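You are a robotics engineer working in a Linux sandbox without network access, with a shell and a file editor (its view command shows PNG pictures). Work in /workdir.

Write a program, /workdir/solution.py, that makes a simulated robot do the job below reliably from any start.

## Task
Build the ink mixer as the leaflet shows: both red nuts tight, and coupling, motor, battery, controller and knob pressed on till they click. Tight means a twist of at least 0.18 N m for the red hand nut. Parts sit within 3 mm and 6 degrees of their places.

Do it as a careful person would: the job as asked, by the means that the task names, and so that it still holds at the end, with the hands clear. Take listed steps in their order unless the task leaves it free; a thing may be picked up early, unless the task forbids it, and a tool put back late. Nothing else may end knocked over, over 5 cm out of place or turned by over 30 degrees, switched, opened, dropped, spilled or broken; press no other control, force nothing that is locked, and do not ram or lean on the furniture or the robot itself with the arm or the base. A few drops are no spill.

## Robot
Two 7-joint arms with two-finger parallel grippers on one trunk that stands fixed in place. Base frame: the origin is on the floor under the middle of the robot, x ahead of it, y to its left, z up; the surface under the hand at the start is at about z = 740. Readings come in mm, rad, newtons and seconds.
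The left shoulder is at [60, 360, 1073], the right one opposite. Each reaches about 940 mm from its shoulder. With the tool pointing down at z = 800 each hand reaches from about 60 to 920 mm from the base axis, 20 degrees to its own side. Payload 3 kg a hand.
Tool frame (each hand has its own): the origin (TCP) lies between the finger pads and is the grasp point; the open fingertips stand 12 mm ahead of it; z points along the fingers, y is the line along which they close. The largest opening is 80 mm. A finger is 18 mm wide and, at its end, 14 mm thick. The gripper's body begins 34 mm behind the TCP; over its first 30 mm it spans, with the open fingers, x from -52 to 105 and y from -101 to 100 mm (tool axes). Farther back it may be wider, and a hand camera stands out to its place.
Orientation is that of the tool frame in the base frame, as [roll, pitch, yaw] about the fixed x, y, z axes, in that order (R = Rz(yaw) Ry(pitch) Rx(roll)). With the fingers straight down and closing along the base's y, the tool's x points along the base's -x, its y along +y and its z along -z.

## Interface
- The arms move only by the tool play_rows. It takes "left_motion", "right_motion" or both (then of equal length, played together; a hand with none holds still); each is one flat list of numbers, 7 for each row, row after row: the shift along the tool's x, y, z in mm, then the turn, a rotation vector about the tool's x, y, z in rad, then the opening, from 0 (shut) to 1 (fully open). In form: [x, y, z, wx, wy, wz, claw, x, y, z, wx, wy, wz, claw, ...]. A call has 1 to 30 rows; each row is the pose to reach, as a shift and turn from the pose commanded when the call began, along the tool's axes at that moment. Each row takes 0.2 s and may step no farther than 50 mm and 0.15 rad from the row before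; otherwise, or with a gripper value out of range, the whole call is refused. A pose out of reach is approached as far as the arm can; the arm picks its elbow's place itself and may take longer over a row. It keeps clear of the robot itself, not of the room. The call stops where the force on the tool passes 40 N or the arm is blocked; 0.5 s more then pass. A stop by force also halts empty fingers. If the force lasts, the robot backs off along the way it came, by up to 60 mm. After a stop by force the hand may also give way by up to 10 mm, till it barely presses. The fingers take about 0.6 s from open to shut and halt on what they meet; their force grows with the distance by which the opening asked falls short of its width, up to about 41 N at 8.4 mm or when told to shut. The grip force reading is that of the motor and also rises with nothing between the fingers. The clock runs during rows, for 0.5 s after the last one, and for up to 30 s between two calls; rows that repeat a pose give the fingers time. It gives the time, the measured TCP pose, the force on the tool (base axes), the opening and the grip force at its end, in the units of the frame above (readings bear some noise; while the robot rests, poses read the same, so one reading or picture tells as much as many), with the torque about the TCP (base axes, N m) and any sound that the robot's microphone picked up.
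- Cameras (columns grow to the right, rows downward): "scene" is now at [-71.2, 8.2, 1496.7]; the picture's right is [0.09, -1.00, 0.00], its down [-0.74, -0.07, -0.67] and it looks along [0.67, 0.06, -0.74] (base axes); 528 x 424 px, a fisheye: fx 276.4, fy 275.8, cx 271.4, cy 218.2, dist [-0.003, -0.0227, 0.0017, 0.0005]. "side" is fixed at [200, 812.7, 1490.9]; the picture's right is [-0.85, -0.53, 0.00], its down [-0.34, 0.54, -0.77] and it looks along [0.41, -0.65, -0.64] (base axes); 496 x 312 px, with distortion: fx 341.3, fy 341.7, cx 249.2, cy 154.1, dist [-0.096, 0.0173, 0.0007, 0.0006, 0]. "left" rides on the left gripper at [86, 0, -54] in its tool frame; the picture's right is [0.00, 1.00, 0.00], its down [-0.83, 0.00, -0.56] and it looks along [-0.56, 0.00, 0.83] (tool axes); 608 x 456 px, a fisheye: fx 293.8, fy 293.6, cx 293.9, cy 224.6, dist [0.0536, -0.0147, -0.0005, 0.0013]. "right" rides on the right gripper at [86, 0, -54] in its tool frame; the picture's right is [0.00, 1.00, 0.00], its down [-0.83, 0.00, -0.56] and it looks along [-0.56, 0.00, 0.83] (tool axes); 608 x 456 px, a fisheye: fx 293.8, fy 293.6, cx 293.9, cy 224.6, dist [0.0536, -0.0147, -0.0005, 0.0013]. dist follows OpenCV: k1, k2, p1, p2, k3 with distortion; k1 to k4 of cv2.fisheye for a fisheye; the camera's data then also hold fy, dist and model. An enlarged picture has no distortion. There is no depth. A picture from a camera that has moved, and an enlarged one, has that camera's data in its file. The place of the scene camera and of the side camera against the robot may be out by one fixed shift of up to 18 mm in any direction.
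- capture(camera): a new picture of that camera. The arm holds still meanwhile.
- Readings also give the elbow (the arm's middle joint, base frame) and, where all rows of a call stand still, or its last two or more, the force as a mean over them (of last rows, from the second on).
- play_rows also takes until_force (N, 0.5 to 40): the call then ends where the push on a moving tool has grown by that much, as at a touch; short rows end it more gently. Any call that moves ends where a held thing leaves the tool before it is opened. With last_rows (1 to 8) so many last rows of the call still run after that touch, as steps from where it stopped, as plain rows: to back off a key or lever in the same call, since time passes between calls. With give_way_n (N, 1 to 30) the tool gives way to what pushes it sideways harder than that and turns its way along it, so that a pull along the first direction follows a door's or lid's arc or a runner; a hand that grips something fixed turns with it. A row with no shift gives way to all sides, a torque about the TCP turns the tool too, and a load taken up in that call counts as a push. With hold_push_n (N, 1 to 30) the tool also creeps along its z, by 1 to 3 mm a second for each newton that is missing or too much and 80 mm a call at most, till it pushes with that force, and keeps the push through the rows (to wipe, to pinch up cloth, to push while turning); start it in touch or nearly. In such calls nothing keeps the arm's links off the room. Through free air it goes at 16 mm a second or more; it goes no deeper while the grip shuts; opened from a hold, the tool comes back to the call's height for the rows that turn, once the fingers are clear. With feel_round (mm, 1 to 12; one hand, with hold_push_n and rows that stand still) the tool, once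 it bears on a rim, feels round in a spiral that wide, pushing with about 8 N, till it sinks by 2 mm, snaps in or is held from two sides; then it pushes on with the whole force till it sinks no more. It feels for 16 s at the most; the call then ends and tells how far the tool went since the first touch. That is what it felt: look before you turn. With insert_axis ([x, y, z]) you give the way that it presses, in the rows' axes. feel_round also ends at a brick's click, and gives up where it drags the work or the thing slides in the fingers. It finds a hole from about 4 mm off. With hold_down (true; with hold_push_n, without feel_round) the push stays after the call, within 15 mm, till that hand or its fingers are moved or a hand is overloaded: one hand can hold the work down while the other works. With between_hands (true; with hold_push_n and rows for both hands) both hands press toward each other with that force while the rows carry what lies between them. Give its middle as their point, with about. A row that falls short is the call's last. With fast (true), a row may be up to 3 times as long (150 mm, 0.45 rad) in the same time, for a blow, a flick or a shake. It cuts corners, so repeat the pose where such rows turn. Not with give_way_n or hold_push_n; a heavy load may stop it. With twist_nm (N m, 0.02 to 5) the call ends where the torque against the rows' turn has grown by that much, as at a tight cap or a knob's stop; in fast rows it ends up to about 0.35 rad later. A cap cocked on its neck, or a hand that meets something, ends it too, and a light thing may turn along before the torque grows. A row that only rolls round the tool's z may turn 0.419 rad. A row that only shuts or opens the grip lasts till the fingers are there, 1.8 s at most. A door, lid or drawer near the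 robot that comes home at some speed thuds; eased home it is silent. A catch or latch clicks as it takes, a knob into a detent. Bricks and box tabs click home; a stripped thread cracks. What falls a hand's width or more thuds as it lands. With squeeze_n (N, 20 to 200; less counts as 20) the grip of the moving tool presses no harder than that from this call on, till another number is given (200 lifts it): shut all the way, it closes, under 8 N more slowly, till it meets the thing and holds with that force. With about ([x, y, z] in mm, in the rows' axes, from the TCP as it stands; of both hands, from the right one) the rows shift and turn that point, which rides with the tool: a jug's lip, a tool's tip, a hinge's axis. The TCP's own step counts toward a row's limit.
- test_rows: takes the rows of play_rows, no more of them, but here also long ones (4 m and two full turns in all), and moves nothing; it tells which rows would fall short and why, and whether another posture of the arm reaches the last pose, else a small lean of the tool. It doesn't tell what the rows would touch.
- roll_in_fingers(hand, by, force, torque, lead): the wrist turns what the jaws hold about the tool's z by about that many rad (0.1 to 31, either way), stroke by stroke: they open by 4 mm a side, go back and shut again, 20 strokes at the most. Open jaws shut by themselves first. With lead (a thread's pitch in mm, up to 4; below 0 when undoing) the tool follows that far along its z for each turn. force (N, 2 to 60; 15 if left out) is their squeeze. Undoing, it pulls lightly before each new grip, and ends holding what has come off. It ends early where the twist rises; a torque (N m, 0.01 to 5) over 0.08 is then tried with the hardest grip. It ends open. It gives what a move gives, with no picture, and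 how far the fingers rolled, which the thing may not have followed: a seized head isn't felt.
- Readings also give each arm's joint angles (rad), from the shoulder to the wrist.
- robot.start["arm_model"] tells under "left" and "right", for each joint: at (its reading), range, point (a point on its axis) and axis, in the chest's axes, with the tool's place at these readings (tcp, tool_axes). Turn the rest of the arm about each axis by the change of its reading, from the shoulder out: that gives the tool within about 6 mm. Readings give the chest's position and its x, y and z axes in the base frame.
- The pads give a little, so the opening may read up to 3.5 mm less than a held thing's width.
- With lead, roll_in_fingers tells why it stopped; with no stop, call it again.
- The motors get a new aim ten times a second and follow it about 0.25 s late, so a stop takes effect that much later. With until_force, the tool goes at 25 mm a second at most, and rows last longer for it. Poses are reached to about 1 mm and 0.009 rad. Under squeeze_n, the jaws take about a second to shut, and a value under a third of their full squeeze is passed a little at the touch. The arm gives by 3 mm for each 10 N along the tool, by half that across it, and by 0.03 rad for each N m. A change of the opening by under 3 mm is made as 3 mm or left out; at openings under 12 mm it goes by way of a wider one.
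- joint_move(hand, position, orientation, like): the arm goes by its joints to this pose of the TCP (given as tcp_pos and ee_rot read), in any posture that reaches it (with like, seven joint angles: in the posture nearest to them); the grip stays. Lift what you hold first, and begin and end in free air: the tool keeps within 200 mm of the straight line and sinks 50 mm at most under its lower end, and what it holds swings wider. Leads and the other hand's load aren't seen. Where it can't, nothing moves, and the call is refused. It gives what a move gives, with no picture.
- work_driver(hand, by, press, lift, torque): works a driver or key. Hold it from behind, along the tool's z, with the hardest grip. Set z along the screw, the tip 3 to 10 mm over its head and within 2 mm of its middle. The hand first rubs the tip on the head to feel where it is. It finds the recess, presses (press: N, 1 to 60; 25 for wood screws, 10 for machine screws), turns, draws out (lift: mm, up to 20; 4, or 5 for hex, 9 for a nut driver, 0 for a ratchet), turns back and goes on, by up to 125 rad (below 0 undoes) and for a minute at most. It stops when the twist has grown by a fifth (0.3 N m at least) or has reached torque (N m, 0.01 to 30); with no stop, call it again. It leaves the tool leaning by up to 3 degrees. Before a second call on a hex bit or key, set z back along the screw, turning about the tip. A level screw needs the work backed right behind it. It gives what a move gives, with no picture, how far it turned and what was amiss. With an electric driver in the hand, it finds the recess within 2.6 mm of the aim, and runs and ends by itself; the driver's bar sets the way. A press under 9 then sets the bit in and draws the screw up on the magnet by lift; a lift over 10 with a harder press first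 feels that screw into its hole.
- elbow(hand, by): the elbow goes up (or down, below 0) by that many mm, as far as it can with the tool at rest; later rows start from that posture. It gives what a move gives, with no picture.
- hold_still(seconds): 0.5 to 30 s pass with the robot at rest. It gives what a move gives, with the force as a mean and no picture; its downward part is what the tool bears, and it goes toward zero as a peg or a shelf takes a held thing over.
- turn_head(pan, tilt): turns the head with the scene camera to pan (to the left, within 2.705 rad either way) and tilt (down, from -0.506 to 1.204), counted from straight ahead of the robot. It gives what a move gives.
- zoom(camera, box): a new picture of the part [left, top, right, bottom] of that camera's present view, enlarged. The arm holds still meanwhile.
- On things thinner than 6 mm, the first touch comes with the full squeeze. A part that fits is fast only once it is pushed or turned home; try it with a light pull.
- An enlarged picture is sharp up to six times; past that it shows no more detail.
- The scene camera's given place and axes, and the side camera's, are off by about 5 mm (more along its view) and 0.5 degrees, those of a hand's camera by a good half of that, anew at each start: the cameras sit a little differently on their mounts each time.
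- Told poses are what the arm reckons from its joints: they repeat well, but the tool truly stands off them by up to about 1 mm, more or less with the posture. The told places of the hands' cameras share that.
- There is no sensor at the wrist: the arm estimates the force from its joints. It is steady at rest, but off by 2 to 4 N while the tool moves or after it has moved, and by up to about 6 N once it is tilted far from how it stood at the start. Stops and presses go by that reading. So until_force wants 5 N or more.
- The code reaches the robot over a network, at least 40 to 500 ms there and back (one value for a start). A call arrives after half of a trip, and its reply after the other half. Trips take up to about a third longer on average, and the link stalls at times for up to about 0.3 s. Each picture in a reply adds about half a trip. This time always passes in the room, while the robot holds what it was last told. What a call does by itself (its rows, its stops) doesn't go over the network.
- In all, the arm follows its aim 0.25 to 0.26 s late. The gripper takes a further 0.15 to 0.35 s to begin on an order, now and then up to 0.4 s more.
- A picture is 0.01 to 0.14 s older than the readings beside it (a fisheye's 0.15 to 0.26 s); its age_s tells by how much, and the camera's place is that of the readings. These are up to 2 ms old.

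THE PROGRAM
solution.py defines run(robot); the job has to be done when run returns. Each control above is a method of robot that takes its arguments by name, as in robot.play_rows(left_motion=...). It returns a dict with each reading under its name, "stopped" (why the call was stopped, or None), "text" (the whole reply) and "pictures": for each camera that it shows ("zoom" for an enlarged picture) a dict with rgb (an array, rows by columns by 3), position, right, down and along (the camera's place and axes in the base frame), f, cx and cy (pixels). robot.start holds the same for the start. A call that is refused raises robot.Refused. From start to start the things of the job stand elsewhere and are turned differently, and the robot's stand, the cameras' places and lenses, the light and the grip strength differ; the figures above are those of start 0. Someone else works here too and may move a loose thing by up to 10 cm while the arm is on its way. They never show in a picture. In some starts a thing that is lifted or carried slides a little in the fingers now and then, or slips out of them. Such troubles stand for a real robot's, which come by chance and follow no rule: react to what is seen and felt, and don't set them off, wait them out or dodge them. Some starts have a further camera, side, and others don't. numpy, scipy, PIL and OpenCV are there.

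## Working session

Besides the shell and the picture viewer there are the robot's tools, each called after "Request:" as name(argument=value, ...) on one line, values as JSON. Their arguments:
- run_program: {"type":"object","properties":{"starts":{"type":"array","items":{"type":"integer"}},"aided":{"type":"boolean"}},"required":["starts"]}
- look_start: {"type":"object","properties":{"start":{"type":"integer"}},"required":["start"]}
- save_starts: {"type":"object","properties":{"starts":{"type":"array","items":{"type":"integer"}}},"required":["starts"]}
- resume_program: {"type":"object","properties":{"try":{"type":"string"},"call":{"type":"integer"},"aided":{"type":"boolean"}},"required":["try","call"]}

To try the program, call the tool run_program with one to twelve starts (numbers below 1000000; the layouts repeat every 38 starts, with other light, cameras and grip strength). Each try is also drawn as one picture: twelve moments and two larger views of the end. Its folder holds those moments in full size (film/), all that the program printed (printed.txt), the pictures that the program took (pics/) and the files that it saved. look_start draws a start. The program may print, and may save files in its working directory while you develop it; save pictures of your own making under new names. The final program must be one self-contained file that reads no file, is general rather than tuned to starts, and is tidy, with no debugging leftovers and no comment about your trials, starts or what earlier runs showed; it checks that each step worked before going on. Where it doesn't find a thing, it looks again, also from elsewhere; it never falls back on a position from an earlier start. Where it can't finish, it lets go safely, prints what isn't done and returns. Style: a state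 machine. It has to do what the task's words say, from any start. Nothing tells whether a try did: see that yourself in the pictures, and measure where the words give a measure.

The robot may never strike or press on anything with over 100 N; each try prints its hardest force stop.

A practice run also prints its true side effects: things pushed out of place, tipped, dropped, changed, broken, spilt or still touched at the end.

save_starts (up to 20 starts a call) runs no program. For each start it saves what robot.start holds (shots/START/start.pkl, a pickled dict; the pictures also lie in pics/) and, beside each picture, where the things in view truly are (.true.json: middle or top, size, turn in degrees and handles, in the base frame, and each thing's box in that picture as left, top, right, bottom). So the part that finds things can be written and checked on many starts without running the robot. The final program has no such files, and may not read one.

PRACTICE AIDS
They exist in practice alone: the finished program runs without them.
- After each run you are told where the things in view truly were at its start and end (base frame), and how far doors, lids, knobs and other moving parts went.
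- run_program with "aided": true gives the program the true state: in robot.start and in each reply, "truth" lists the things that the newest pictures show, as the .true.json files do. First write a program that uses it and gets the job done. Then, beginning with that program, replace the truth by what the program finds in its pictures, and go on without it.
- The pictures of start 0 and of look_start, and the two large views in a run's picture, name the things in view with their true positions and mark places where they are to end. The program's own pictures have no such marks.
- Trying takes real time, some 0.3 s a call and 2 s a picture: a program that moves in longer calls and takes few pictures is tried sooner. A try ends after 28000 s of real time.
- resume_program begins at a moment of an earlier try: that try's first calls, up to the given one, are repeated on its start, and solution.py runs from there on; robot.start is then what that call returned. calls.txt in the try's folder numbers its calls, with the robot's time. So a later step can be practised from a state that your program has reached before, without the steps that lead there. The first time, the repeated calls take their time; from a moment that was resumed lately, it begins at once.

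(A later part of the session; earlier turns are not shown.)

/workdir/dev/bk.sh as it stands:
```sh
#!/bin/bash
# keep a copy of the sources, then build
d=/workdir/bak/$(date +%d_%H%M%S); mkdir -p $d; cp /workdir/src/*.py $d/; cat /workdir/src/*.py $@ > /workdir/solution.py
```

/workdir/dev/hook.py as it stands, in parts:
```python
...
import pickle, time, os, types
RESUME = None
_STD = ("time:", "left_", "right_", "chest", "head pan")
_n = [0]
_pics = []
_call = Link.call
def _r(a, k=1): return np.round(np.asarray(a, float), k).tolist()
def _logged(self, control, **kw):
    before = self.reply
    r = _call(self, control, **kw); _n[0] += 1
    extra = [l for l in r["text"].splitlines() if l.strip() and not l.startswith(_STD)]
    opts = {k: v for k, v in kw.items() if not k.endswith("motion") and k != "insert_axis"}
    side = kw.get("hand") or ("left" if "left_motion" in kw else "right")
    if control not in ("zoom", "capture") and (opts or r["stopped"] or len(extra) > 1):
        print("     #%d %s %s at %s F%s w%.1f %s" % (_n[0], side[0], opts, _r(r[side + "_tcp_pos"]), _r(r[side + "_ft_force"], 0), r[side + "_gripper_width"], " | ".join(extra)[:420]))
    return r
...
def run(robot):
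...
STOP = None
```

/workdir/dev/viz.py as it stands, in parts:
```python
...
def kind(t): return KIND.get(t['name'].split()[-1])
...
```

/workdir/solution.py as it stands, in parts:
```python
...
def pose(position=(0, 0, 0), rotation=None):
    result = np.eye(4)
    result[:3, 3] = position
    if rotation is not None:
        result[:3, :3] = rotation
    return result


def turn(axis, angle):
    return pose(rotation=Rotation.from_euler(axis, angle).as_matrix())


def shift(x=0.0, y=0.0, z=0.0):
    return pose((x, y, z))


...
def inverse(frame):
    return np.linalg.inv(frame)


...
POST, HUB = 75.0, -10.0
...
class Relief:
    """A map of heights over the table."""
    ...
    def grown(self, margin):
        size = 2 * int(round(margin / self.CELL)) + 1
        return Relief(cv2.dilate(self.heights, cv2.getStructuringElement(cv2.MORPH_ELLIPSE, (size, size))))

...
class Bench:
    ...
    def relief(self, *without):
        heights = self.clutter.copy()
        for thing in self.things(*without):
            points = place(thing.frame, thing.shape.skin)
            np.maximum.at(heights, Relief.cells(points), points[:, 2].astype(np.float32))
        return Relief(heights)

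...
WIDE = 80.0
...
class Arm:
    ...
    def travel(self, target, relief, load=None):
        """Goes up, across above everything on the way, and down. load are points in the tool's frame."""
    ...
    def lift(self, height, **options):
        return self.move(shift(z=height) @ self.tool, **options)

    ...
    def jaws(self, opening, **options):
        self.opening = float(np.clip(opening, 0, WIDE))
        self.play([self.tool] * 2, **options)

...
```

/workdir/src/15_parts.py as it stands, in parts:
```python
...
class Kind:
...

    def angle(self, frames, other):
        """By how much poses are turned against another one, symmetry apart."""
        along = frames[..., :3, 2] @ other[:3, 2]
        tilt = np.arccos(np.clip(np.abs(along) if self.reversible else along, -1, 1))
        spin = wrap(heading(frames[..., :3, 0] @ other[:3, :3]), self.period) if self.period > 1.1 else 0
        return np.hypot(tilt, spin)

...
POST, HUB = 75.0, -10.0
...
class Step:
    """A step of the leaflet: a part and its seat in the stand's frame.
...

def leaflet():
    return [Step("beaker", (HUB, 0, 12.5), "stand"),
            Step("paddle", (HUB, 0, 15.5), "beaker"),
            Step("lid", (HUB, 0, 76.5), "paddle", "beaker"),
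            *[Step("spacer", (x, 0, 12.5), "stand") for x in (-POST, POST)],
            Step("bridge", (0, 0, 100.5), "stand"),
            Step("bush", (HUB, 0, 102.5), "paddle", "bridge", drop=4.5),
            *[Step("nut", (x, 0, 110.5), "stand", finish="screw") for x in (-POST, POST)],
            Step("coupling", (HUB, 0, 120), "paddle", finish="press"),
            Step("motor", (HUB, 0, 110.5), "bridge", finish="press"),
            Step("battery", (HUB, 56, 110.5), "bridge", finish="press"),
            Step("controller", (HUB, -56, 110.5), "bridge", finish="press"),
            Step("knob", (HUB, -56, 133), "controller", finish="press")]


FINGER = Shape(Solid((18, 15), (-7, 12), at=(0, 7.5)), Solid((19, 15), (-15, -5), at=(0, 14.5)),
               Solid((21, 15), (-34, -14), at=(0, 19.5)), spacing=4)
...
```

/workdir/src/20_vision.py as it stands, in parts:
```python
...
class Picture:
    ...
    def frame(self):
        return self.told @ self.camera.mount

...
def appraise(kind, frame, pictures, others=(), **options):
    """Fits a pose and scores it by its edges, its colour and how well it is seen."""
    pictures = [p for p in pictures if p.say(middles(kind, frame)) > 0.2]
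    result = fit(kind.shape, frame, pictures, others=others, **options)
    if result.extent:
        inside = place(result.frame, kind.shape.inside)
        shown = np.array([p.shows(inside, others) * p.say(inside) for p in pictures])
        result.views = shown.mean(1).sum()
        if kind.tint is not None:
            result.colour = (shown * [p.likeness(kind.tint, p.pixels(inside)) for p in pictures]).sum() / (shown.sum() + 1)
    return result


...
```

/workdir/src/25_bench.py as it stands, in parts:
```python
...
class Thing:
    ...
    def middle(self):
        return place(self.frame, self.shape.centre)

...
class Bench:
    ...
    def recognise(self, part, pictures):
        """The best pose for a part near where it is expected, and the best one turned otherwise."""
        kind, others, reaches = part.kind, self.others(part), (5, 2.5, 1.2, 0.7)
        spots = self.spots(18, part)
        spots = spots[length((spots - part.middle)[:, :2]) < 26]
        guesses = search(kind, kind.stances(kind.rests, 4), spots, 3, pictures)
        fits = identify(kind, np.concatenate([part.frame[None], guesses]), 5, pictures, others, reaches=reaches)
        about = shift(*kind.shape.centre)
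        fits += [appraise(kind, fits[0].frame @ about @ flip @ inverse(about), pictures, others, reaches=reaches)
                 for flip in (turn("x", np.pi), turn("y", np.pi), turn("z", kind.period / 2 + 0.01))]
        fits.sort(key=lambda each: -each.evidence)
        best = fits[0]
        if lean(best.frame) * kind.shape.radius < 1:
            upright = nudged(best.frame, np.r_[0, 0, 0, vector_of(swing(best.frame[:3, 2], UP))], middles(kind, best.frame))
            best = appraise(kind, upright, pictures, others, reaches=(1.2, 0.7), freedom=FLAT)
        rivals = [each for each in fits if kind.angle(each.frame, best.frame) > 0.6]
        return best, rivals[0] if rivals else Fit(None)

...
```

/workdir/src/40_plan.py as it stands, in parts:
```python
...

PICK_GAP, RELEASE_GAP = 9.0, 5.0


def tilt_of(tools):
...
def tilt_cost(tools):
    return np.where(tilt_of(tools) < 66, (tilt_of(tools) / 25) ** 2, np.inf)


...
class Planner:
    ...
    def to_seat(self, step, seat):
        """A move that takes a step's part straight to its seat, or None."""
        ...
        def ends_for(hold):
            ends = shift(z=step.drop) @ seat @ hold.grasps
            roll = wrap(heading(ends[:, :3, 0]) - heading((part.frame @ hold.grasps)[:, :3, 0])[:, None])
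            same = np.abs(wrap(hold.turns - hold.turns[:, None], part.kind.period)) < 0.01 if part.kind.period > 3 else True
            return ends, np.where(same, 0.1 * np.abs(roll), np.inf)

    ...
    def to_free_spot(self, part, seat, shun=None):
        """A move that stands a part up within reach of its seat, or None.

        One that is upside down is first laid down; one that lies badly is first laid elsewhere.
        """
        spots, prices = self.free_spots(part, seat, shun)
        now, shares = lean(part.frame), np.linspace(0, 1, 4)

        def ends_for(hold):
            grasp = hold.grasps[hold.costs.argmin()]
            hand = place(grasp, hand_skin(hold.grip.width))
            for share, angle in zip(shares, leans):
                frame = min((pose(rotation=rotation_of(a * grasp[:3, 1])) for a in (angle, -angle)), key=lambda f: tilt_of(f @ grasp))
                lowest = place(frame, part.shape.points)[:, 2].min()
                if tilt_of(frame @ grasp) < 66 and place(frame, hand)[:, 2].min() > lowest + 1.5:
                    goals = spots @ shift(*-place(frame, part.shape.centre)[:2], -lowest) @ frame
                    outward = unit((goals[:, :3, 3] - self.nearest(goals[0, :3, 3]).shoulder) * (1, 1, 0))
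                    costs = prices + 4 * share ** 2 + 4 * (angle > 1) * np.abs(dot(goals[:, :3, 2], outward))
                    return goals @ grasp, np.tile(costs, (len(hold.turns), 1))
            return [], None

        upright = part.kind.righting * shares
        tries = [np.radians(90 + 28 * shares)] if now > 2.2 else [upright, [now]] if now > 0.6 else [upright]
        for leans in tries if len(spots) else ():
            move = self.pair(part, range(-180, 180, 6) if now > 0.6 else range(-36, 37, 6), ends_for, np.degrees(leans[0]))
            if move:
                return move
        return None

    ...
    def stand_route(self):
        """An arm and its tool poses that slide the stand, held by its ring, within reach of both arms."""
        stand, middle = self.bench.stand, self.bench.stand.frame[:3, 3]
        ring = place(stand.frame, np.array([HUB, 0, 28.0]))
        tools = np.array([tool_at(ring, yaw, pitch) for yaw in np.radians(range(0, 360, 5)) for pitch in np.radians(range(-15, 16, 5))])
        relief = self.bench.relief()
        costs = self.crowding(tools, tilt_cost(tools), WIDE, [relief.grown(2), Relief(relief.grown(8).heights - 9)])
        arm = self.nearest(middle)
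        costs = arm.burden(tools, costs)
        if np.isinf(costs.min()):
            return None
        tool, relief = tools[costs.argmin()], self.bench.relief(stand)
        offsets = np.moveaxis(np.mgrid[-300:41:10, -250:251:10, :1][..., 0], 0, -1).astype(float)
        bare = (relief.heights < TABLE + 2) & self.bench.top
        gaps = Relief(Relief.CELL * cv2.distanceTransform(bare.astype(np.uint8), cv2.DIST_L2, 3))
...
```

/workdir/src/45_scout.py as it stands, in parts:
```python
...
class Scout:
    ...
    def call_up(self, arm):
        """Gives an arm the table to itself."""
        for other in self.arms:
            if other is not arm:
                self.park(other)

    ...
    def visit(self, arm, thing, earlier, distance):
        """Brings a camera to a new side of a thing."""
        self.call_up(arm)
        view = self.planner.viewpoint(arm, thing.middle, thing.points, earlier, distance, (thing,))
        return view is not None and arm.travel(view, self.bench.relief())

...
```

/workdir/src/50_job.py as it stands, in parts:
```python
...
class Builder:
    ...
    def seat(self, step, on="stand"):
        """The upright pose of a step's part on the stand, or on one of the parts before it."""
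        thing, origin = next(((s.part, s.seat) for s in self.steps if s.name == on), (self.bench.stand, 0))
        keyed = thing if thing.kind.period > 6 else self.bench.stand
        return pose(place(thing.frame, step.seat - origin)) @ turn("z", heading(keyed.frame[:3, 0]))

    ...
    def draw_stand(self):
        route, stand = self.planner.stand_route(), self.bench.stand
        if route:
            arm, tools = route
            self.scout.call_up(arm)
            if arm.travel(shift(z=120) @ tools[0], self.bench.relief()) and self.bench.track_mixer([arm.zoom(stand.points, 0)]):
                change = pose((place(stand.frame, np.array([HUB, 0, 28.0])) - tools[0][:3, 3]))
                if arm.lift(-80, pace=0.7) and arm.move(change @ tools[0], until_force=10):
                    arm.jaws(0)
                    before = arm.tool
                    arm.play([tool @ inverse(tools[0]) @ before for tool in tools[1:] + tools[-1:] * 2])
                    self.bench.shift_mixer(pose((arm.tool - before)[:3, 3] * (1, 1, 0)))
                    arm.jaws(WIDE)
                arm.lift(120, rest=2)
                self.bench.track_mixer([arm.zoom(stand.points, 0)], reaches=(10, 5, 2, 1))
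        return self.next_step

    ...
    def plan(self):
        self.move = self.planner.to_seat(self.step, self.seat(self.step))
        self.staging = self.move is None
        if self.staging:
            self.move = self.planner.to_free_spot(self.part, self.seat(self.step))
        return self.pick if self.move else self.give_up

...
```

View /tmp/m.png

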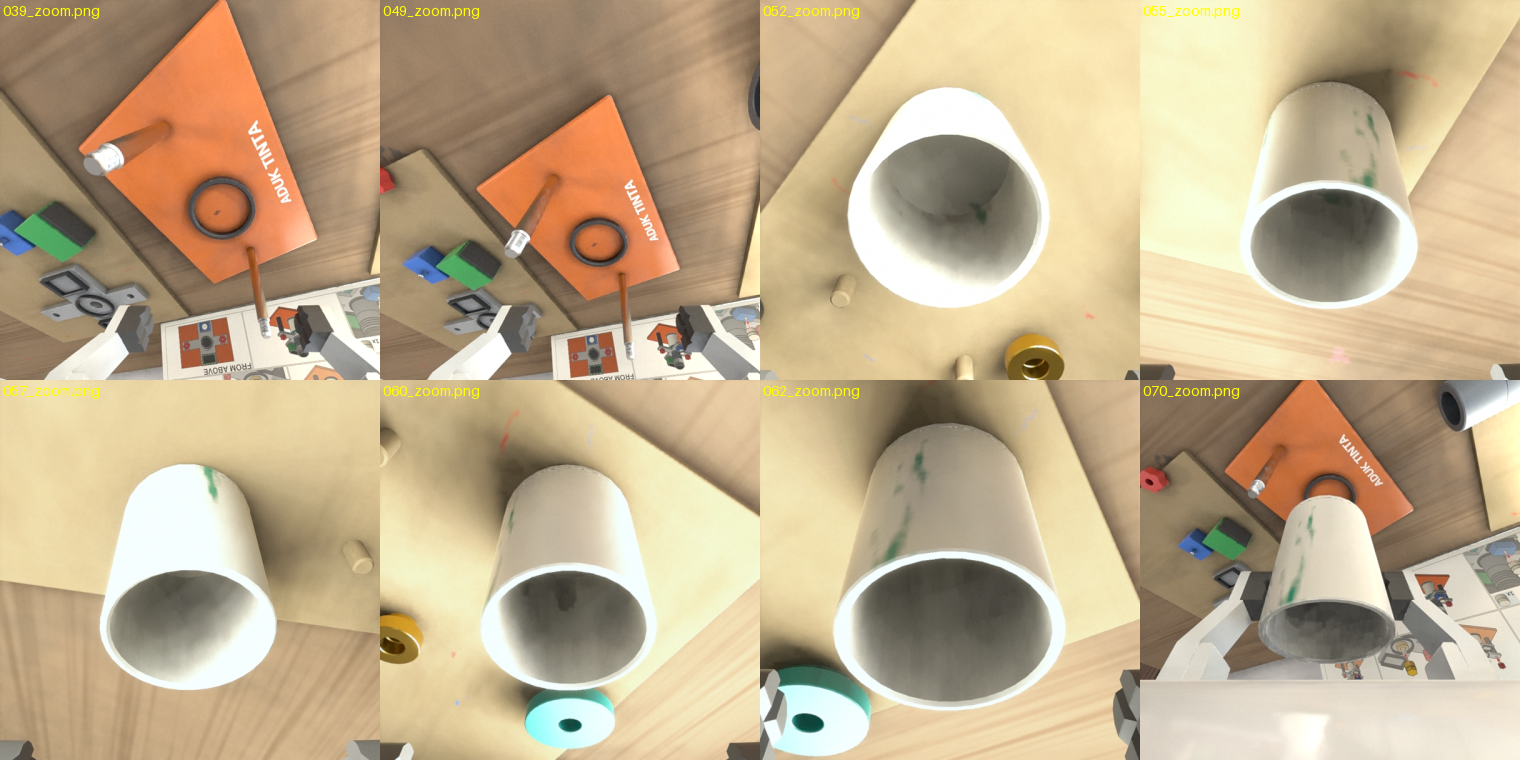

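```bash
cd /workdir && python3 - <<'E'
p='/workdir/src/50_job.py'; s=open(p).read()
s=s.replace('''            self.scout.call_up(arm)
            if arm.travel(shift(z=120) @ tools[0]''','''            self.scout.call_up(arm)
            arm.opening = HOOK
            if arm.travel(shift(z=120) @ tools[0]''')
s=s.replace("                    arm.jaws(0)\n                    before","                    arm.jaws(HOOK + 16)\n                    before")
s=s.replace("                    arm.jaws(WIDE)\n                arm.lift(120, rest=2)","                    arm.jaws(HOOK)\n                arm.lift(120, rest=2)")
s=s.replace("np.array([HUB, 0, 28.0])","RING")
open(p,'w').write(s)
p='/workdir/src/40_plan.py'; s=open(p).read()
s=s.replace("PICK_GAP, RELEASE_GAP = 9.0, 5.0\n","PICK_GAP, RELEASE_GAP = 9.0, 5.0\nRING, HOOK = np.array([HUB, 0, 27.0]), 14.0\n")
s=s.replace("np.array([HUB, 0, 28.0])","RING").replace("tilt_cost(tools), WIDE, [relief.grown(2), Relief(relief.grown(8).heights - 9)])","tilt_cost(tools), HOOK, [Relief(relief.grown(margin).heights - 10) for margin in (2, 8, 13)])")
s=s.replace("slide the stand, held by its ring, within","slide the stand, hooked by its ring, within")
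open(p,'w').write(s)
p='/workdir/src/45_scout.py'; s=open(p).read()
s=s.replace("        return view is not None and arm.travel(view, self.bench.relief())","        arm.opening = WIDE\n        return view is not None and arm.travel(view, self.bench.relief())")
open(p,'w').write(s)
p='/workdir/dev/hook.py'; s=open(p).read()
s=s.replace('''_STD = ("time:", "left_", "right_", "chest", "head pan")''','''_STD = ("time:", "left_", "right_", "chest", "head pan", "left joints", "right joints")''').replace("len(extra) > 1","extra")
s=s.replace("RESUME = None","RESUME = None  #R")
open(p,'w').write(s)
open('/workdir/dev/mk.sh','w').write('''#!/bin/bash
# dev/mk.sh [run call [stop-after-part]]: build solution.py with the hook, resuming from a snapshot
cd /workdir; dev/bk.sh dev/hook.py
if [ -n "$2" ]; then sed -i "s/^RESUME = None  #R/RESUME = ('$1', $2)/" solution.py; fi
if [ -n "$3" ]; then sed -i "s/^STOP = None/STOP = '$3'/" solution.py; fi
python3 -c "import ast;ast.parse(open('solution.py').read())"
''')
E
chmod +x dev/mk.sh; dev/mk.sh 012_start0 27; ls runs/012_start0
```

```text
calls.txt
dev.pkl
film
film.png
pics
printed.txt
solution.py
```

Request:
resume_program(try="012_start0", call=27)

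```text
start 0: the program ran to its end; ended at 453 s after 166 calls; force stops 0; side effects: none; picture: runs/013_start0/film.png
truly, at the start (base frame, mm): mixer stand middle [709.0, 102.0, 801.0], turned -167.0 degrees; mixing beaker middle [799.0, 522.0, 783.0], turned 94.0 degrees; stirring paddle middle [684.0, 415.0, 806.0], turned -123.0 degrees; splash lid middle [867.0, 407.0, 756.0], turned 59.0 degrees; spacer tube middle [625.0, 567.0, 792.0], turned -34.0 degrees; spacer tube middle [676.0, 553.0, 792.0], turned -61.0 degrees; mixer bridge middle [805.0, -150.0, 756.0], turned -90.0 degrees; shaft bush middle [750.0, 426.0, 756.0], turned 81.0 degrees; red hand nut middle [564.0, -79.0, 757.0], turned 150.0 degrees; red hand nut middle [591.0, -243.0, 757.0], turned 105.0 degrees; drive coupling middle [578.0, 416.0, 757.0], turned 74.0 degrees; mixer motor middle [614.0, 288.0, 772.0], turned 84.0 degrees; battery pack middle [680.0, -69.0, 763.0], turned -170.0 degrees; speed controller middle [665.0, -123.0, 763.0], turned -176.0 degrees; speed knob middle [468.0, -173.0, 749.0], turned 24.0 degrees; mixer parts board middle [730.0, -175.0, 744.0], turned -90.0 degrees
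truly, at the end (base frame, mm): mixer stand middle [565.0, 101.0, 801.0], turned -164.0 degrees; mixing beaker middle [574.0, 104.0, 789.0], turned 95.0 degrees; stirring paddle middle [574.0, 103.0, 816.0], turned -119.0 degrees; splash lid middle [574.0, 104.0, 826.0], turned 45.0 degrees; spacer tube middle [625.0, 567.0, 792.0], turned -34.0 degrees; spacer tube middle [485.0, 696.0, 752.0], turned -150.0 degrees; mixer bridge middle [805.0, -150.0, 756.0], turned -90.0 degrees; shaft bush middle [750.0, 426.0, 756.0], turned 81.0 degrees; red hand nut middle [564.0, -79.0, 757.0], turned 150.0 degrees; red hand nut middle [591.0, -243.0, 757.0], turned 105.0 degrees; drive coupling middle [578.0, 416.0, 757.0], turned 74.0 degrees; mixer motor middle [677.0, 286.0, 772.0], turned -2.0 degrees; battery pack middle [680.0, -69.0, 763.0], turned -170.0 degrees; speed controller middle [665.0, -123.0, 763.0], turned -176.0 degrees; speed knob middle [468.0, -173.0, 749.0], turned 24.0 degrees; yellow t-shirt middle [475.0, -583.0, 772.0], its own corners (two of the hem, then the upper outer ends) [[470.0, -504.0, 741.0], [479.0, -576.0, 741.0], [376.0, -632.0, 741.0], [551.0, -528.0, 741.0]], the middle of its top edge [452.0, -667.0, 745.0], 21% lying open
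spacer
     #147 l {'until_force': 10} at [518.7, 650.5, 812.2] F[-0.0, 0.0, 1.0] w41.9 
     #148 l {'until_force': 10} at [518.4, 650.9, 801.7] F[1.0, -1.0, 2.0] w41.9 
     #149 l {'squeeze_n': 200} at [518.4, 650.9, 801.8] F[0.0, -1.0, 2.0] w23.9 
[150] t359 set_down spacer
     measure_hold [152] True sh0.98 d[-0.7, -0.4, 0.9] rot[3.0, -5.0, -2.0]
     #153 l {'until_force': 8} at [508.9, 654.2, 767.2] F[3.0, -2.0, 2.0] w23.9 
     #154 l {'until_force': 5} at [509.2, 655.1, 760.6] F[3.0, -0.0, 4.0] w23.9 
[156] t370 locate spacer
     recognise [158, 160] [521.5, 633.8, 751.7] L89.9 sh0.78 ev180 sc0.54 rival [482.4, 697.2, 738.0] L7.5 sh0.27 ev-43 sc0.17
[160] t379 plan spacer
     STAGE left w24 z61 tilt 36->-51 lean 90->3 to [459.0, 712.0]
[160] t379 pick spacer
     #163 l {'until_force': 10} at [490.2, 685.8, 768.8] F[1.0, -0.0, 1.0] w41.6 
     #164 l {'until_force': 10} at [491.1, 686.7, 757.4] F[0.0, 0.0, 2.0] w41.6 
     #165 l {'squeeze_n': 200} at [491.1, 686.2, 757.2] F[0.0, -1.0, -0.0] w23.1 
[166] t392 set_down spacer
     measure_hold [169] True sh0.96 d[-0.2, -0.1, -0.5] rot[-2.0, 5.0, 3.0]
     #170 l {'until_force': 8} at [458.3, 713.2, 805.9] F[-0.0, 0.0, 1.0] w23.1 
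     #171 l {'until_force': 5} at [458.5, 714.5, 801.3] F[-2.0, -1.0, 2.0] w23.1 stopped in row 6 (left hand): the force on the tool changed by as much as was asked; the commanded pose now lies on the row's line, as far along as the tool got
[173] t407 locate spacer
     recognise [175, 177] [459.9, 712.2, 828.0] L179.9 sh0.81 ev169 sc0.50 rival [509.2, 660.4, 760.2] L102.3 sh0.32 ev-30 sc0.17
[177] t416 plan spacer
     STAGE left w24 z7 tilt -36->45 lean 180->99 to [502.0, 652.0]
[177] t416 pick spacer
     #180 l {'until_force': 10} at [459.4, 711.5, 832.6] F[-0.0, 0.0, 2.0] w42.1 
     #181 l {'until_force': 10} at [459.5, 712.8, 821.7] F[0.0, -0.0, 1.0] w42.1 
     #182 l {'squeeze_n': 200} at [459.4, 712.8, 821.7] F[0.0, -0.0, 1.0] w23.7 
[183] t431 set_down spacer
     measure_hold [185] True sh0.98 d[-0.3, -0.1, 0.2] rot[1.0, 9.0, -0.0]
     #186 l {'until_force': 8} at [499.1, 657.4, 771.1] F[2.0, -1.0, 3.0] w23.7 
     #187 l {'until_force': 5} at [498.6, 658.5, 763.9] F[3.0, -2.0, 7.0] w23.7 
[189] t443 locate spacer
     recognise [191, 193] [456.4, 729.5, 746.6] L86.2 sh0.36 ev-21 sc0.22 rival [480.9, 689.5, 741.2] L1.5 sh0.20 ev-73 sc0.12
[193] t452 give_up spacer
Not done: spacer, spacer, bridge, bush, nut, nut, coupling, motor, battery, controller, knob
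```

```bash
cd /workdir && head -95 runs/013_start0/printed.txt | cut -c1-330 | sed 's/the commanded pose.*//; s/the force on the tool changed by as much as was asked/TOUCH/'
```

```text
[27] t61 draw_stand 
     track_mixer [30] True sh0.83 d[-0.9, 0.6, 1.1] rot[1.0, 0.0, 3.0]
     #32 l {'until_force': 10} at [717.9, 103.4, 767.7] F[1.0, 0.0, 2.0] w13.8 
     track_mixer [37] True sh0.85 d[2.4, -1.2, -0.2] rot[1.0, -0.0, 63.0]
[37] t90 next_step 
[37] t90 locate beaker
     recognise [39, 41] [799.3, 522.1, 748.5] L0.1 sh0.68 ev194 sc0.45 rival [799.1, 522.0, 818.5] L179.3 sh0.74 ev171 sc0.48
     recognise [39, 41, 43] [799.7, 522.1, 748.5] L0.1 sh0.68 ev298 sc0.48 rival [799.6, 521.8, 818.5] L179.7 sh0.74 ev256 sc0.53
     recognise [39, 41, 43, 45] [799.3, 522.2, 748.4] L0.1 sh0.67 ev387 sc0.51 rival [799.4, 522.0, 818.4] L179.8 sh0.73 ev340 sc0.56
[45] t116 plan beaker
     SEAT left w56 z39 tilt 0->0 lean 0->0 to [574.0, 104.0]
[45] t116 pick beaker
     #48 l {'until_force': 10} at [799.0, 522.3, 799.9] F[2.0, 0.0, 1.0] w73.8 
     #49 l {'until_force': 10} at [798.9, 522.4, 786.6] F[2.0, -0.0, 1.0] w73.8 
     #50 l {'squeeze_n': 200} at [798.9, 522.3, 786.6] F[2.0, 0.0, 2.0] w55.9 
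[51] t128 carry beaker
     measure_hold [53] True sh0.71 d[-0.7, -0.2, 0.6] rot[2.0, 14.0, -0.0]
     track_mixer [53] True sh0.81 d[0.2, 0.9, 0.1] rot[0.0, -1.0, 0.0]
     measure_hold [55] True sh0.88 d[0.7, -0.3, -1.2] rot[0.0, -14.0, -0.0]
     track_mixer [55] True sh0.86 d[-0.2, -0.4, 0.2] rot[-1.0, 1.0, -1.0]
[55] t136 insert beaker
     #57 l {'until_force': 7} at [574.3, 103.6, 792.7] F[2.0, 1.0, 2.0] w55.9 stopped in row 2 (left hand): TOUCH; 
[57] t140 release beaker
[59] t143 check beaker
     track_mixer [61, 63] True sh0.76 d[0.4, -0.4, -0.4] rot[0.0, -1.0, -2.0]
     seat error [0.2, 0.3, 0.9] [574.1, 103.6, 754.1] L0.0 sh0.75 ev219 sc0.52
[63] t153 next_step beaker
[63] t153 locate paddle
     recognise [65, 67] [683.9, 415.1, 749.0] L0.1 sh0.58 ev144 sc0.38 rival [681.3, 413.5, 748.7] L1.3 sh0.40 ev-2 sc0.26
[67] t164 plan paddle
     SEAT left w12 z83 tilt -0->0 lean 0->0 to [574.0, 104.0]
[67] t164 pick paddle
     #70 l {'until_force': 10} at [684.2, 414.0, 844.4] F[2.0, -0.0, 2.0] w30.4 
     #71 l {'until_force': 10} at [683.2, 414.9, 831.2] F[2.0, 1.0, 1.0] w30.4 
     #72 l {'squeeze_n': 200} at [683.2, 415.0, 831.3] F[3.0, 1.0, 1.0] w11.7 
[73] t177 carry paddle
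     measure_hold [75] True sh0.63 d[-0.3, 0.0, -0.9] rot[-0.0, 35.0, -2.0]
     track_mixer [75] True sh0.75 d[-0.4, 0.7, 0.6] rot[1.0, 1.0, 3.0]
[75] t181 insert paddle
     #77 l {'until_force': 7} at [572.1, 105.1, 841.8] F[1.0, -0.0, 1.0] w11.7 stopped in row 3 (left hand): TOUCH; 
[77] t187 release paddle
[79] t191 check paddle
     track_mixer [81, 83] True sh0.82 d[0.2, -0.5, -0.6] rot[-1.0, 0.0, -0.0]
     seat error [0.7, 0.5, 2.3] [573.5, 103.5, 758.5] L0.3 sh0.59 ev100 sc0.38
[83] t200 next_step paddle
[83] t200 locate lid
     recognise [85, 88] [866.5, 407.6, 747.9] L0.0 sh0.74 ev176 sc0.45 rival [866.8, 407.4, 769.5] L178.2 sh0.43 ev28 sc0.27
[88] t213 plan lid
     SEAT left w58 z23 tilt -22->-22 lean 0->0 to [574.0, 104.0]
[88] t213 pick lid
     #91 l {'until_force': 10} at [865.9, 407.3, 782.1] F[1.0, -0.0, 3.0] w75.9 
     #92 l {'until_force': 10} at [866.2, 407.2, 770.4] F[1.0, -0.0, 2.0] w75.9 
     #93 l {'squeeze_n': 200} at [866.1, 407.6, 770.5] F[1.0, -1.0, 1.0] w56.7 
[94] t225 carry lid
     measure_hold [96] True sh0.86 d[0.1, -0.0, -0.1] rot[-0.0, 9.0, 0.0]
     track_mixer [96] True sh0.78 d[-0.3, -0.1, 0.4] rot[-0.0, -1.0, -1.0]
[96] t230 insert lid
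     #98 l {'until_force': 7} at [573.1, 103.9, 880.0] F[2.0, -0.0, 0.0] w56.7 
     #99 l {'until_force': 7} at [572.7, 103.3, 840.8] F[0.0, 0.0, 3.0] w56.7 
[99] t236 release lid
[101] t239 check lid
     track_mixer [103, 105] True sh0.72 d[0.3, 0.0, -0.4] rot[-0.0, 0.0, -1.0]
     seat error [0.2, 0.1, 1.2] [573.9, 103.9, 818.3] L1.2 sh0.82 ev183 sc0.60
[105] t252 next_step lid
[105] t252 locate spacer
     recognise [107, 109] [675.6, 552.6, 835.9] L179.9 sh0.76 ev149 sc0.44 rival [638.6, 584.7, 747.9] L89.9 sh0.41 ev6 sc0.20
[109] t264 plan spacer
     STAGE left w24 z12 tilt -36->45 lean 180->99 to [449.0, 721.0]
[109] t264 pick spacer
     #112 l {'until_force': 10} at [676.2, 552.6, 835.7] F[-0.0, -1.0, 1.0] w41.9 
     #113 l {'until_force': 10} at [675.2, 552.8, 824.4] F[0.0, -1.0, 2.0] w41.9 
     #114 l {'squeeze_n': 200} at [675.1, 552.8, 824.3] F[0.0, -1.0, 2.0] w23.4 
[115] t277 set_down spacer
     measure_hold [118] True sh0.97 d[0.2, -0.3, -0.2] rot[2.0, 5.0, -2.0]
     #119 l {'until_force': 8} at [456.3, 712.2, 769.5] F[0.0, -1.0, -0.0] w23.1 
     #120 l {'until_force': 5} at [458.2, 712.9, 764.1] F[-0.0, -0.0, 2.0] w23.1 stopped in row 7 (left hand): TOUCH; 
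[122] t294 locate spacer
     recognise [125, 127] [510.8, 657.3, 752.0] L90.0 sh0.85 ev212 sc0.60 rival [457.8, 710.0, 734.0] L4.1 sh0.21 ev-71 sc0.13
[127] t309 plan spacer
     STAGE left w24 z61 tilt 36->-51 lean 90->3 to [518.0, 652.0]
[127] t309 pick spacer
     #130 l {'until_force': 10} at [468.1, 700.7, 767.4] F[2.0, -1.0, 1.0] w41.9 
     #131 l {'until_force': 10} at [468.3, 700.3, 757.6] F[-1.0, -1.0, 1.0] w41.9 
     #132 l {'squeeze_n': 200} at [468.3, 700.2, 757.5] F[-1.0, -1.0, 1.0] w22.6 
[133] t321 set_down spacer
     measure_hold [136] True sh0.95 d[0.6, -0.1, -0.1] rot[-2.0, -1.0, 3.0]
     #137 l {'until_force': 8} at [517.4, 653.1, 806.6] F[-2.0, -1.0, 2.0] w22.6 
     #138 l {'until_force': 5} at [517.1, 653.1, 801.5] F[-2.0, -1.0, 1.0] w22.6 stopped in row 7 (left hand): TOUCH; 
[140] t336 locate spacer
     recognise [142, 144] [518.7, 650.8, 828.0] L179.8 sh0.83 ev174 sc0.48 rival [570.2, 594.6, 761.8] L102.9 sh0.28 ev-49 sc0.15
[144] t345 plan spacer
     STAGE left w24 z27 tilt -36->45 lean 180->99 to [522.0, 632.0]
[144] t345 pick spacer
     #147 l {'until_force': 10} at [518.7, 650.5, 812.2] F[-0.0, 0.0, 1.0] w41.9 
     #148 l {'until_force': 10} at [518.4, 650.9, 801.7] F[1.0, -1.0, 2.0] w41.9 
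```

```bash
cd /workdir && python3 - <<'E'
p='/workdir/src/20_vision.py'; s=open(p).read()
s=s.replace('''    if result.extent:
        inside =''','''    if kind.reversible and result.frame[2, 2] < 0:
        result.frame = result.frame @ kind.spun("x", np.pi)
    if result.extent:
        inside =''')
open(p,'w').write(s)
p='/workdir/src/15_parts.py'; s=open(p).read()
s=s.replace('''    def angle(self, frames, other):''','''    def spun(self, axis, angle):
        """A turn about its middle."""
        return shift(*self.shape.centre) @ turn(axis, angle) @ shift(*-self.shape.centre)

    def angle(self, frames, other):''')
s=s.replace('(HUB, 0, 12.5), "stand"),','(HUB, 0, 13.5), "stand"),').replace('(HUB, 0, 15.5)','(HUB, 0, 17.5)').replace('(HUB, 0, 76.5)','(HUB, 0, 77.5)')
open(p,'w').write(s)
p='/workdir/src/25_bench.py'; s=open(p).read()
s=s.replace('''        about = shift(*kind.shape.centre)
        fits += [appraise(kind, fits[0].frame @ about @ flip @ inverse(about), pictures, others, reaches=reaches)
                 for flip in (turn("x", np.pi), turn("y", np.pi), turn("z", kind.period / 2 + 0.01))]
''','''        fits += [appraise(kind, fits[0].frame @ kind.spun(*twin), pictures, others, reaches=reaches)
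                 for twin in (("x", np.pi), ("y", np.pi), ("z", kind.period / 2))]
''')
open(p,'w').write(s)
p='/workdir/src/40_plan.py'; s=open(p).read()
s=s.replace('''        upright = part.kind.righting * shares
        tries = [np.radians(90 + 28 * shares)] if now > 2.2 else [upright, [now]] if now > 0.6 else [upright]
''','''        tries = [np.radians(90 + 28 * shares) if now > 2.2 else part.kind.righting * shares]
        if 0.6 < now <= 2.2:
            tries += [np.pi - tries[0]] * part.kind.reversible + [[now]]
''')
open(p,'w').write(s)
p='/workdir/dev/hook.py'; s=open(p).read()
s=s.replace('''" | ".join(extra)[:420]))''','''_short(" | ".join(extra))[:420]))''')
s=s.replace('def _logged(','''import re
def _short(t): return re.sub(r"; the commanded pose[^|]*", "", t.replace("the force on the tool changed by as much as was asked", "TOUCH")).replace("stopped in row", "row")
def _logged(''')
s=s.replace("opts, _r(r[side",'" ".join("%s=%s" % (k[:5], v) for k, v in opts.items()), _r(r[side')
open(p,'w').write(s)
open('/workdir/dev/mk.sh','a').write('''sed -i 's/^def run(robot):$/def run(robot):/' solution.py\n''')
E
python3 - <<'E'
# log to a file instead of stdout so that replies stay short
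p='/workdir/dev/hook.py'; s=open(p).read()
s=s.replace("_n = [0]\n","_n = [0]\nimport builtins\ndef _log(*a, **k):\n    with open('log.txt', 'a') as f: builtins.print(*a, file=f)\n")
head,tail=s.split("_pics = []",1)
tail=tail.replace("print(","_log(")
open(p,'w').write(head+"_pics = []"+tail)
E
dev/mk.sh 013_start0 105
```

```text
(no output)
```

Request:
resume_program(try="013_start0", call=105)

```text
start 0: the program ran to its end; ended at 688 s after 197 calls; force stops 0; side effects: none; picture: runs/014_start0/film.png
truly, at the start (base frame, mm): mixer stand middle [709.0, 102.0, 801.0], turned -167.0 degrees; mixing beaker middle [799.0, 522.0, 783.0], turned 94.0 degrees; stirring paddle middle [684.0, 415.0, 806.0], turned -123.0 degrees; splash lid middle [867.0, 407.0, 756.0], turned 59.0 degrees; spacer tube middle [625.0, 567.0, 792.0], turned -34.0 degrees; spacer tube middle [676.0, 553.0, 792.0], turned -61.0 degrees; mixer bridge middle [805.0, -150.0, 756.0], turned -90.0 degrees; shaft bush middle [750.0, 426.0, 756.0], turned 81.0 degrees; red hand nut middle [564.0, -79.0, 757.0], turned 150.0 degrees; red hand nut middle [591.0, -243.0, 757.0], turned 105.0 degrees; drive coupling middle [578.0, 416.0, 757.0], turned 74.0 degrees; mixer motor middle [614.0, 288.0, 772.0], turned 84.0 degrees; battery pack middle [680.0, -69.0, 763.0], turned -170.0 degrees; speed controller middle [665.0, -123.0, 763.0], turned -176.0 degrees; speed knob middle [468.0, -173.0, 749.0], turned 24.0 degrees; mixer parts board middle [730.0, -175.0, 744.0], turned -90.0 degrees
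truly, at the end (base frame, mm): mixer stand middle [565.0, 101.0, 801.0], turned -164.0 degrees; mixing beaker middle [574.0, 104.0, 789.0], turned 95.0 degrees; stirring paddle middle [574.0, 103.0, 816.0], turned -119.0 degrees; splash lid middle [574.0, 104.0, 826.0], turned 45.0 degrees; spacer tube middle [493.0, 80.0, 798.0], turned -33.0 degrees; spacer tube middle [637.0, 123.0, 798.0], turned -60.0 degrees; mixer bridge middle [565.0, 101.0, 850.0], turned -164.0 degrees; shaft bush middle [499.0, 671.0, 748.0], turned 125.0 degrees; red hand nut middle [564.0, -79.0, 757.0], turned 150.0 degrees; red hand nut middle [591.0, -243.0, 757.0], turned 105.0 degrees; drive coupling middle [578.0, 416.0, 757.0], turned 74.0 degrees; mixer motor middle [677.0, 286.0, 772.0], turned -2.0 degrees; battery pack middle [680.0, -69.0, 763.0], turned -170.0 degrees; speed controller middle [665.0, -123.0, 763.0], turned -176.0 degrees; speed knob middle [468.0, -173.0, 749.0], turned 24.0 degrees; yellow t-shirt middle [475.0, -583.0, 772.0], its own corners (two of the hem, then the upper outer ends) [[470.0, -504.0, 741.0], [479.0, -576.0, 741.0], [376.0, -632.0, 741.0], [551.0, -528.0, 741.0]], the middle of its top edge [452.0, -667.0, 745.0], 21% lying open
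Not done: bush, nut, nut, coupling, motor, battery, controller, knob
```

```bash
cd /workdir && head -85 runs/014_start0/log.txt | grep -v "until=10\|squee"
```

```text
[105] t252 next_step lid
[105] t252 locate spacer
     recognise [107, 109] [675.7, 553.1, 748.2] L0.1 sh0.82 ev171 sc0.46 rival [638.5, 585.0, 748.0] L90.0 sh0.41 ev5 sc0.20
[109] t264 plan spacer
     SEAT left w24 z78 tilt 0->0 lean 0->0 to [636.0, 122.0]
[109] t264 pick spacer
[115] t276 carry spacer
     measure_hold [117] True sh0.81 d[-0.4, -0.2, 0.2] rot[4.0, 4.0, -0.0]
     track_mixer [117] True sh0.74 d[-0.1, -0.1, -0.4] rot[1.0, -3.0, 4.0]
[117] t281 insert spacer
     #119 l until=7 at [636.6, 122.5, 832.1] F[4.0, -2.0, 5.0] w23.9 
[119] t288 release spacer
[121] t292 check spacer
     track_mixer [123, 125] True sh0.68 d[0.2, -0.3, 0.2] rot[1.0, 2.0, -2.0]
     seat error [-0.2, -0.2, 0.9] [636.6, 122.3, 754.0] L0.3 sh0.77 ev134 sc0.45
[125] t303 next_step spacer
[125] t303 locate spacer
     recognise [127, 129] [624.8, 566.5, 747.7] L0.0 sh0.77 ev154 sc0.44 rival [650.0, 624.8, 747.3] L84.7 sh0.25 ev-61 sc0.12
[129] t316 plan spacer
     SEAT left w24 z78 tilt 0->0 lean 0->0 to [493.0, 80.0]
[129] t316 pick spacer
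[136] t332 carry spacer
     measure_hold [138] True sh0.79 d[-2.1, -0.1, 0.4] rot[-1.0, -6.0, -0.0]
     track_mixer [138] True sh0.77 d[-0.2, 1.0, 0.1] rot[-2.0, 0.0, -1.0]
[138] t337 insert spacer
     #140 l until=7 at [494.4, 82.0, 941.7] F[2.0, -0.0, 1.0] w23.9 row 1 (left hand): TOUCH
     #141 l hold_=10 feel_=4 at [492.0, 80.3, 861.3] F[1.0, 0.0, 2.0] w23.9 the left tool went since the first touch: [-2.3, -2.0, -80.3]
     #142 l until=7 at [492.6, 80.1, 832.7] F[2.0, -2.0, 5.0] w23.9 
[142] t353 release spacer
[144] t356 check spacer
     track_mixer [146, 148] True sh0.68 d[0.0, -0.5, 0.2] rot[1.0, -0.0, 0.0]
     seat error [-0.3, -0.2, 1.0] [492.7, 80.5, 754.2] L0.3 sh0.77 ev143 sc0.43
[148] t364 next_step spacer
[148] t364 locate bridge
     recognise [151, 153] [804.6, -151.0, 748.9] L0.6 sh0.65 ev948 sc0.48 rival [804.5, -150.9, 759.1] L179.5 sh0.70 ev446 sc0.51
[153] t381 plan bridge
     SEAT right w62 z14 tilt -1->0 lean 1->0 to [564.0, 101.0]
[153] t381 pick bridge
[159] t392 carry bridge
     measure_hold [161] True sh0.73 d[0.1, -0.0, -0.2] rot[-5.0, 10.0, -1.0]
     track_mixer [161] True sh0.68 d[0.2, 0.1, -0.6] rot[-2.0, 1.0, -2.0]
[161] t397 insert bridge
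     #163 r until=7 at [565.9, 133.4, 855.6] F[1.0, -1.0, -0.0] w61.6 row 3 (right hand): TOUCH
[163] t402 release bridge
[165] t405 check bridge
     track_mixer [167, 169] True sh0.65 d[0.2, -0.9, 0.7] rot[2.0, -3.0, -1.0]
     seat error [-0.2, 0.0, 1.0] [564.7, 100.4, 842.3] L0.2 sh0.70 ev1066 sc0.50
[169] t416 next_step bridge
[169] t416 locate bush
     recognise [172, 174] [750.0, 426.0, 747.9] L0.0 sh0.80 ev116 sc0.50 rival [755.9, 430.3, 756.7] L60.8 sh0.41 ev2 sc0.26
[174] t434 plan bush
     STAGE left w28 z19 tilt -0->0 lean 0->0 to [540.0, 610.0]
[174] t434 pick bush
[180] t447 set_down bush
     measure_hold [182] True sh0.93 d[0.1, -0.1, -0.5] rot[1.0, -3.0, 0.0]
     #183 l until=8 at [539.9, 609.8, 763.8] F[2.0, -1.0, 1.0] w26.5 
     #184 l until=5 at [540.5, 609.9, 758.8] F[3.0, 1.0, 2.0] w26.5 row 6 (left hand): TOUCH
[186] t458 locate bush
     recognise [188, 190] [539.4, 610.3, 740.2] L0.0 sh0.83 ev125 sc0.54 rival [533.9, 620.1, 749.5] L75.7 sh0.43 ev9 sc0.29
[190] t467 plan bush
     STAGE left w28 z15 tilt 0->0 lean 0->0 to [500.0, 670.0]
[190] t467 pick bush
[196] t481 set_down bush
     measure_hold [198] True sh0.95 d[-0.6, -0.2, -0.1] rot[0.0, -6.0, 0.0]
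     #199 l until=8 at [499.2, 670.7, 760.2] F[1.0, -0.0, 1.0] w26.8 
     #200 l until=5 at [499.1, 670.9, 754.7] F[2.0, -0.0, 1.0] w26.8 row 6 (left hand): TOUCH
[202] t490 locate bush
     recognise [204, 206] [499.1, 670.7, 740.0] L0.0 sh0.84 ev127 sc0.56 rival [500.7, 678.5, 747.1] L58.7 sh0.39 ev-3 sc0.26
[206] t499 plan bush
     STAGE left w28 z15 tilt 0->0 lean 0->0 to [540.0, 610.0]
```

```bash
cd /workdir && python3 - <<'E'
p='/workdir/src/15_parts.py'; s=open(p).read()
a=s.index('def leaflet():'); b=s.index('FINGER = ')
s=s[:a]+'''def leaflet():
    return [Step("beaker", (HUB, 0, 14), "stand"),
            Step("paddle", (HUB, 0, 18), "beaker"),
            Step("lid", (HUB, 0, 78), "paddle", "beaker"),
            *[Step("spacer", (x, 0, 14), "stand") for x in (-POST, POST)],
            Step("bridge", (0, 0, 102), "stand"),
            Step("bush", (HUB, 0, 104), "paddle", "bridge", drop=5),
            *[Step("nut", (x, 0, 112), "stand", finish="screw") for x in (-POST, POST)],
            Step("coupling", (HUB, 0, 122), "paddle", finish="press"),
            Step("motor", (HUB, 0, 112), "bridge", finish="press"),
            Step("battery", (HUB, 56, 112), "bridge", finish="press"),
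            Step("controller", (HUB, -56, 112), "bridge", finish="press"),
            Step("knob", (HUB, -56, 134.5), "controller", finish="press")]


'''+s[b:]
open(p,'w').write(s)
p='/workdir/src/50_job.py'; s=open(p).read()
s=s.replace("self.planner.to_seat(self.step, self.seat(self.step))","self.planner.to_seat(self.step, self.seat(self.step, self.step.socket))")
open(p,'w').write(s)
p='/workdir/src/40_plan.py'; s=open(p).read()
s=s.replace("ends = shift(z=step.drop) @ seat @ hold.grasps","ends = shift(z=step.drop) @ seat @ hold.grasps")
open(p,'w').write(s)
E
dev/mk.sh 014_start0 169
```

```text
(no output)
```

Request:
resume_program(try="014_start0", call=169)

```text
start 0: the program ran to its end; ended at 1011 s after 99 calls; force stops 0; side effects: none; picture: runs/015_start0/film.png
truly, at the start (base frame, mm): mixer stand middle [709.0, 102.0, 801.0], turned -167.0 degrees; mixing beaker middle [799.0, 522.0, 783.0], turned 94.0 degrees; stirring paddle middle [684.0, 415.0, 806.0], turned -123.0 degrees; splash lid middle [867.0, 407.0, 756.0], turned 59.0 degrees; spacer tube middle [625.0, 567.0, 792.0], turned -34.0 degrees; spacer tube middle [676.0, 553.0, 792.0], turned -61.0 degrees; mixer bridge middle [805.0, -150.0, 756.0], turned -90.0 degrees; shaft bush middle [750.0, 426.0, 756.0], turned 81.0 degrees; red hand nut middle [564.0, -79.0, 757.0], turned 150.0 degrees; red hand nut middle [591.0, -243.0, 757.0], turned 105.0 degrees; drive coupling middle [578.0, 416.0, 757.0], turned 74.0 degrees; mixer motor middle [614.0, 288.0, 772.0], turned 84.0 degrees; battery pack middle [680.0, -69.0, 763.0], turned -170.0 degrees; speed controller middle [665.0, -123.0, 763.0], turned -176.0 degrees; speed knob middle [468.0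, -173.0, 749.0], turned 24.0 degrees; mixer parts board middle [730.0, -175.0, 744.0], turned -90.0 degrees
truly, at the end (base frame, mm): mixer stand middle [565.0, 101.0, 801.0], turned -164.0 degrees; mixing beaker middle [574.0, 104.0, 789.0], turned 95.0 degrees; stirring paddle middle [575.0, 103.0, 816.0], turned -118.0 degrees; splash lid middle [574.0, 104.0, 826.0], turned 45.0 degrees; spacer tube middle [493.0, 80.0, 798.0], turned -33.0 degrees; spacer tube middle [637.0, 122.0, 798.0], turned -60.0 degrees; mixer bridge middle [565.0, 101.0, 850.0], turned -164.0 degrees; shaft bush middle [575.0, 103.0, 852.0], turned 61.0 degrees; red hand nut middle [493.0, 80.0, 861.0], turned 121.0 degrees; red hand nut middle [637.0, 122.0, 861.0], turned 57.0 degrees; drive coupling middle [575.0, 103.0, 872.0], turned 76.0 degrees; mixer motor middle [677.0, 286.0, 772.0], turned -2.0 degrees; battery pack middle [680.0, -69.0, 763.0], turned -170.0 degrees; speed controller middle [665.0, -123.0, 763.0], turned -176.0 degrees; speed knob middle [468.0, -173.0, 749.0], turned 24.0 degrees; mixer parts board middle [725.0, 421.0, 752.0], turned -91.0 degrees
Not done: motor, battery, controller, knob
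```

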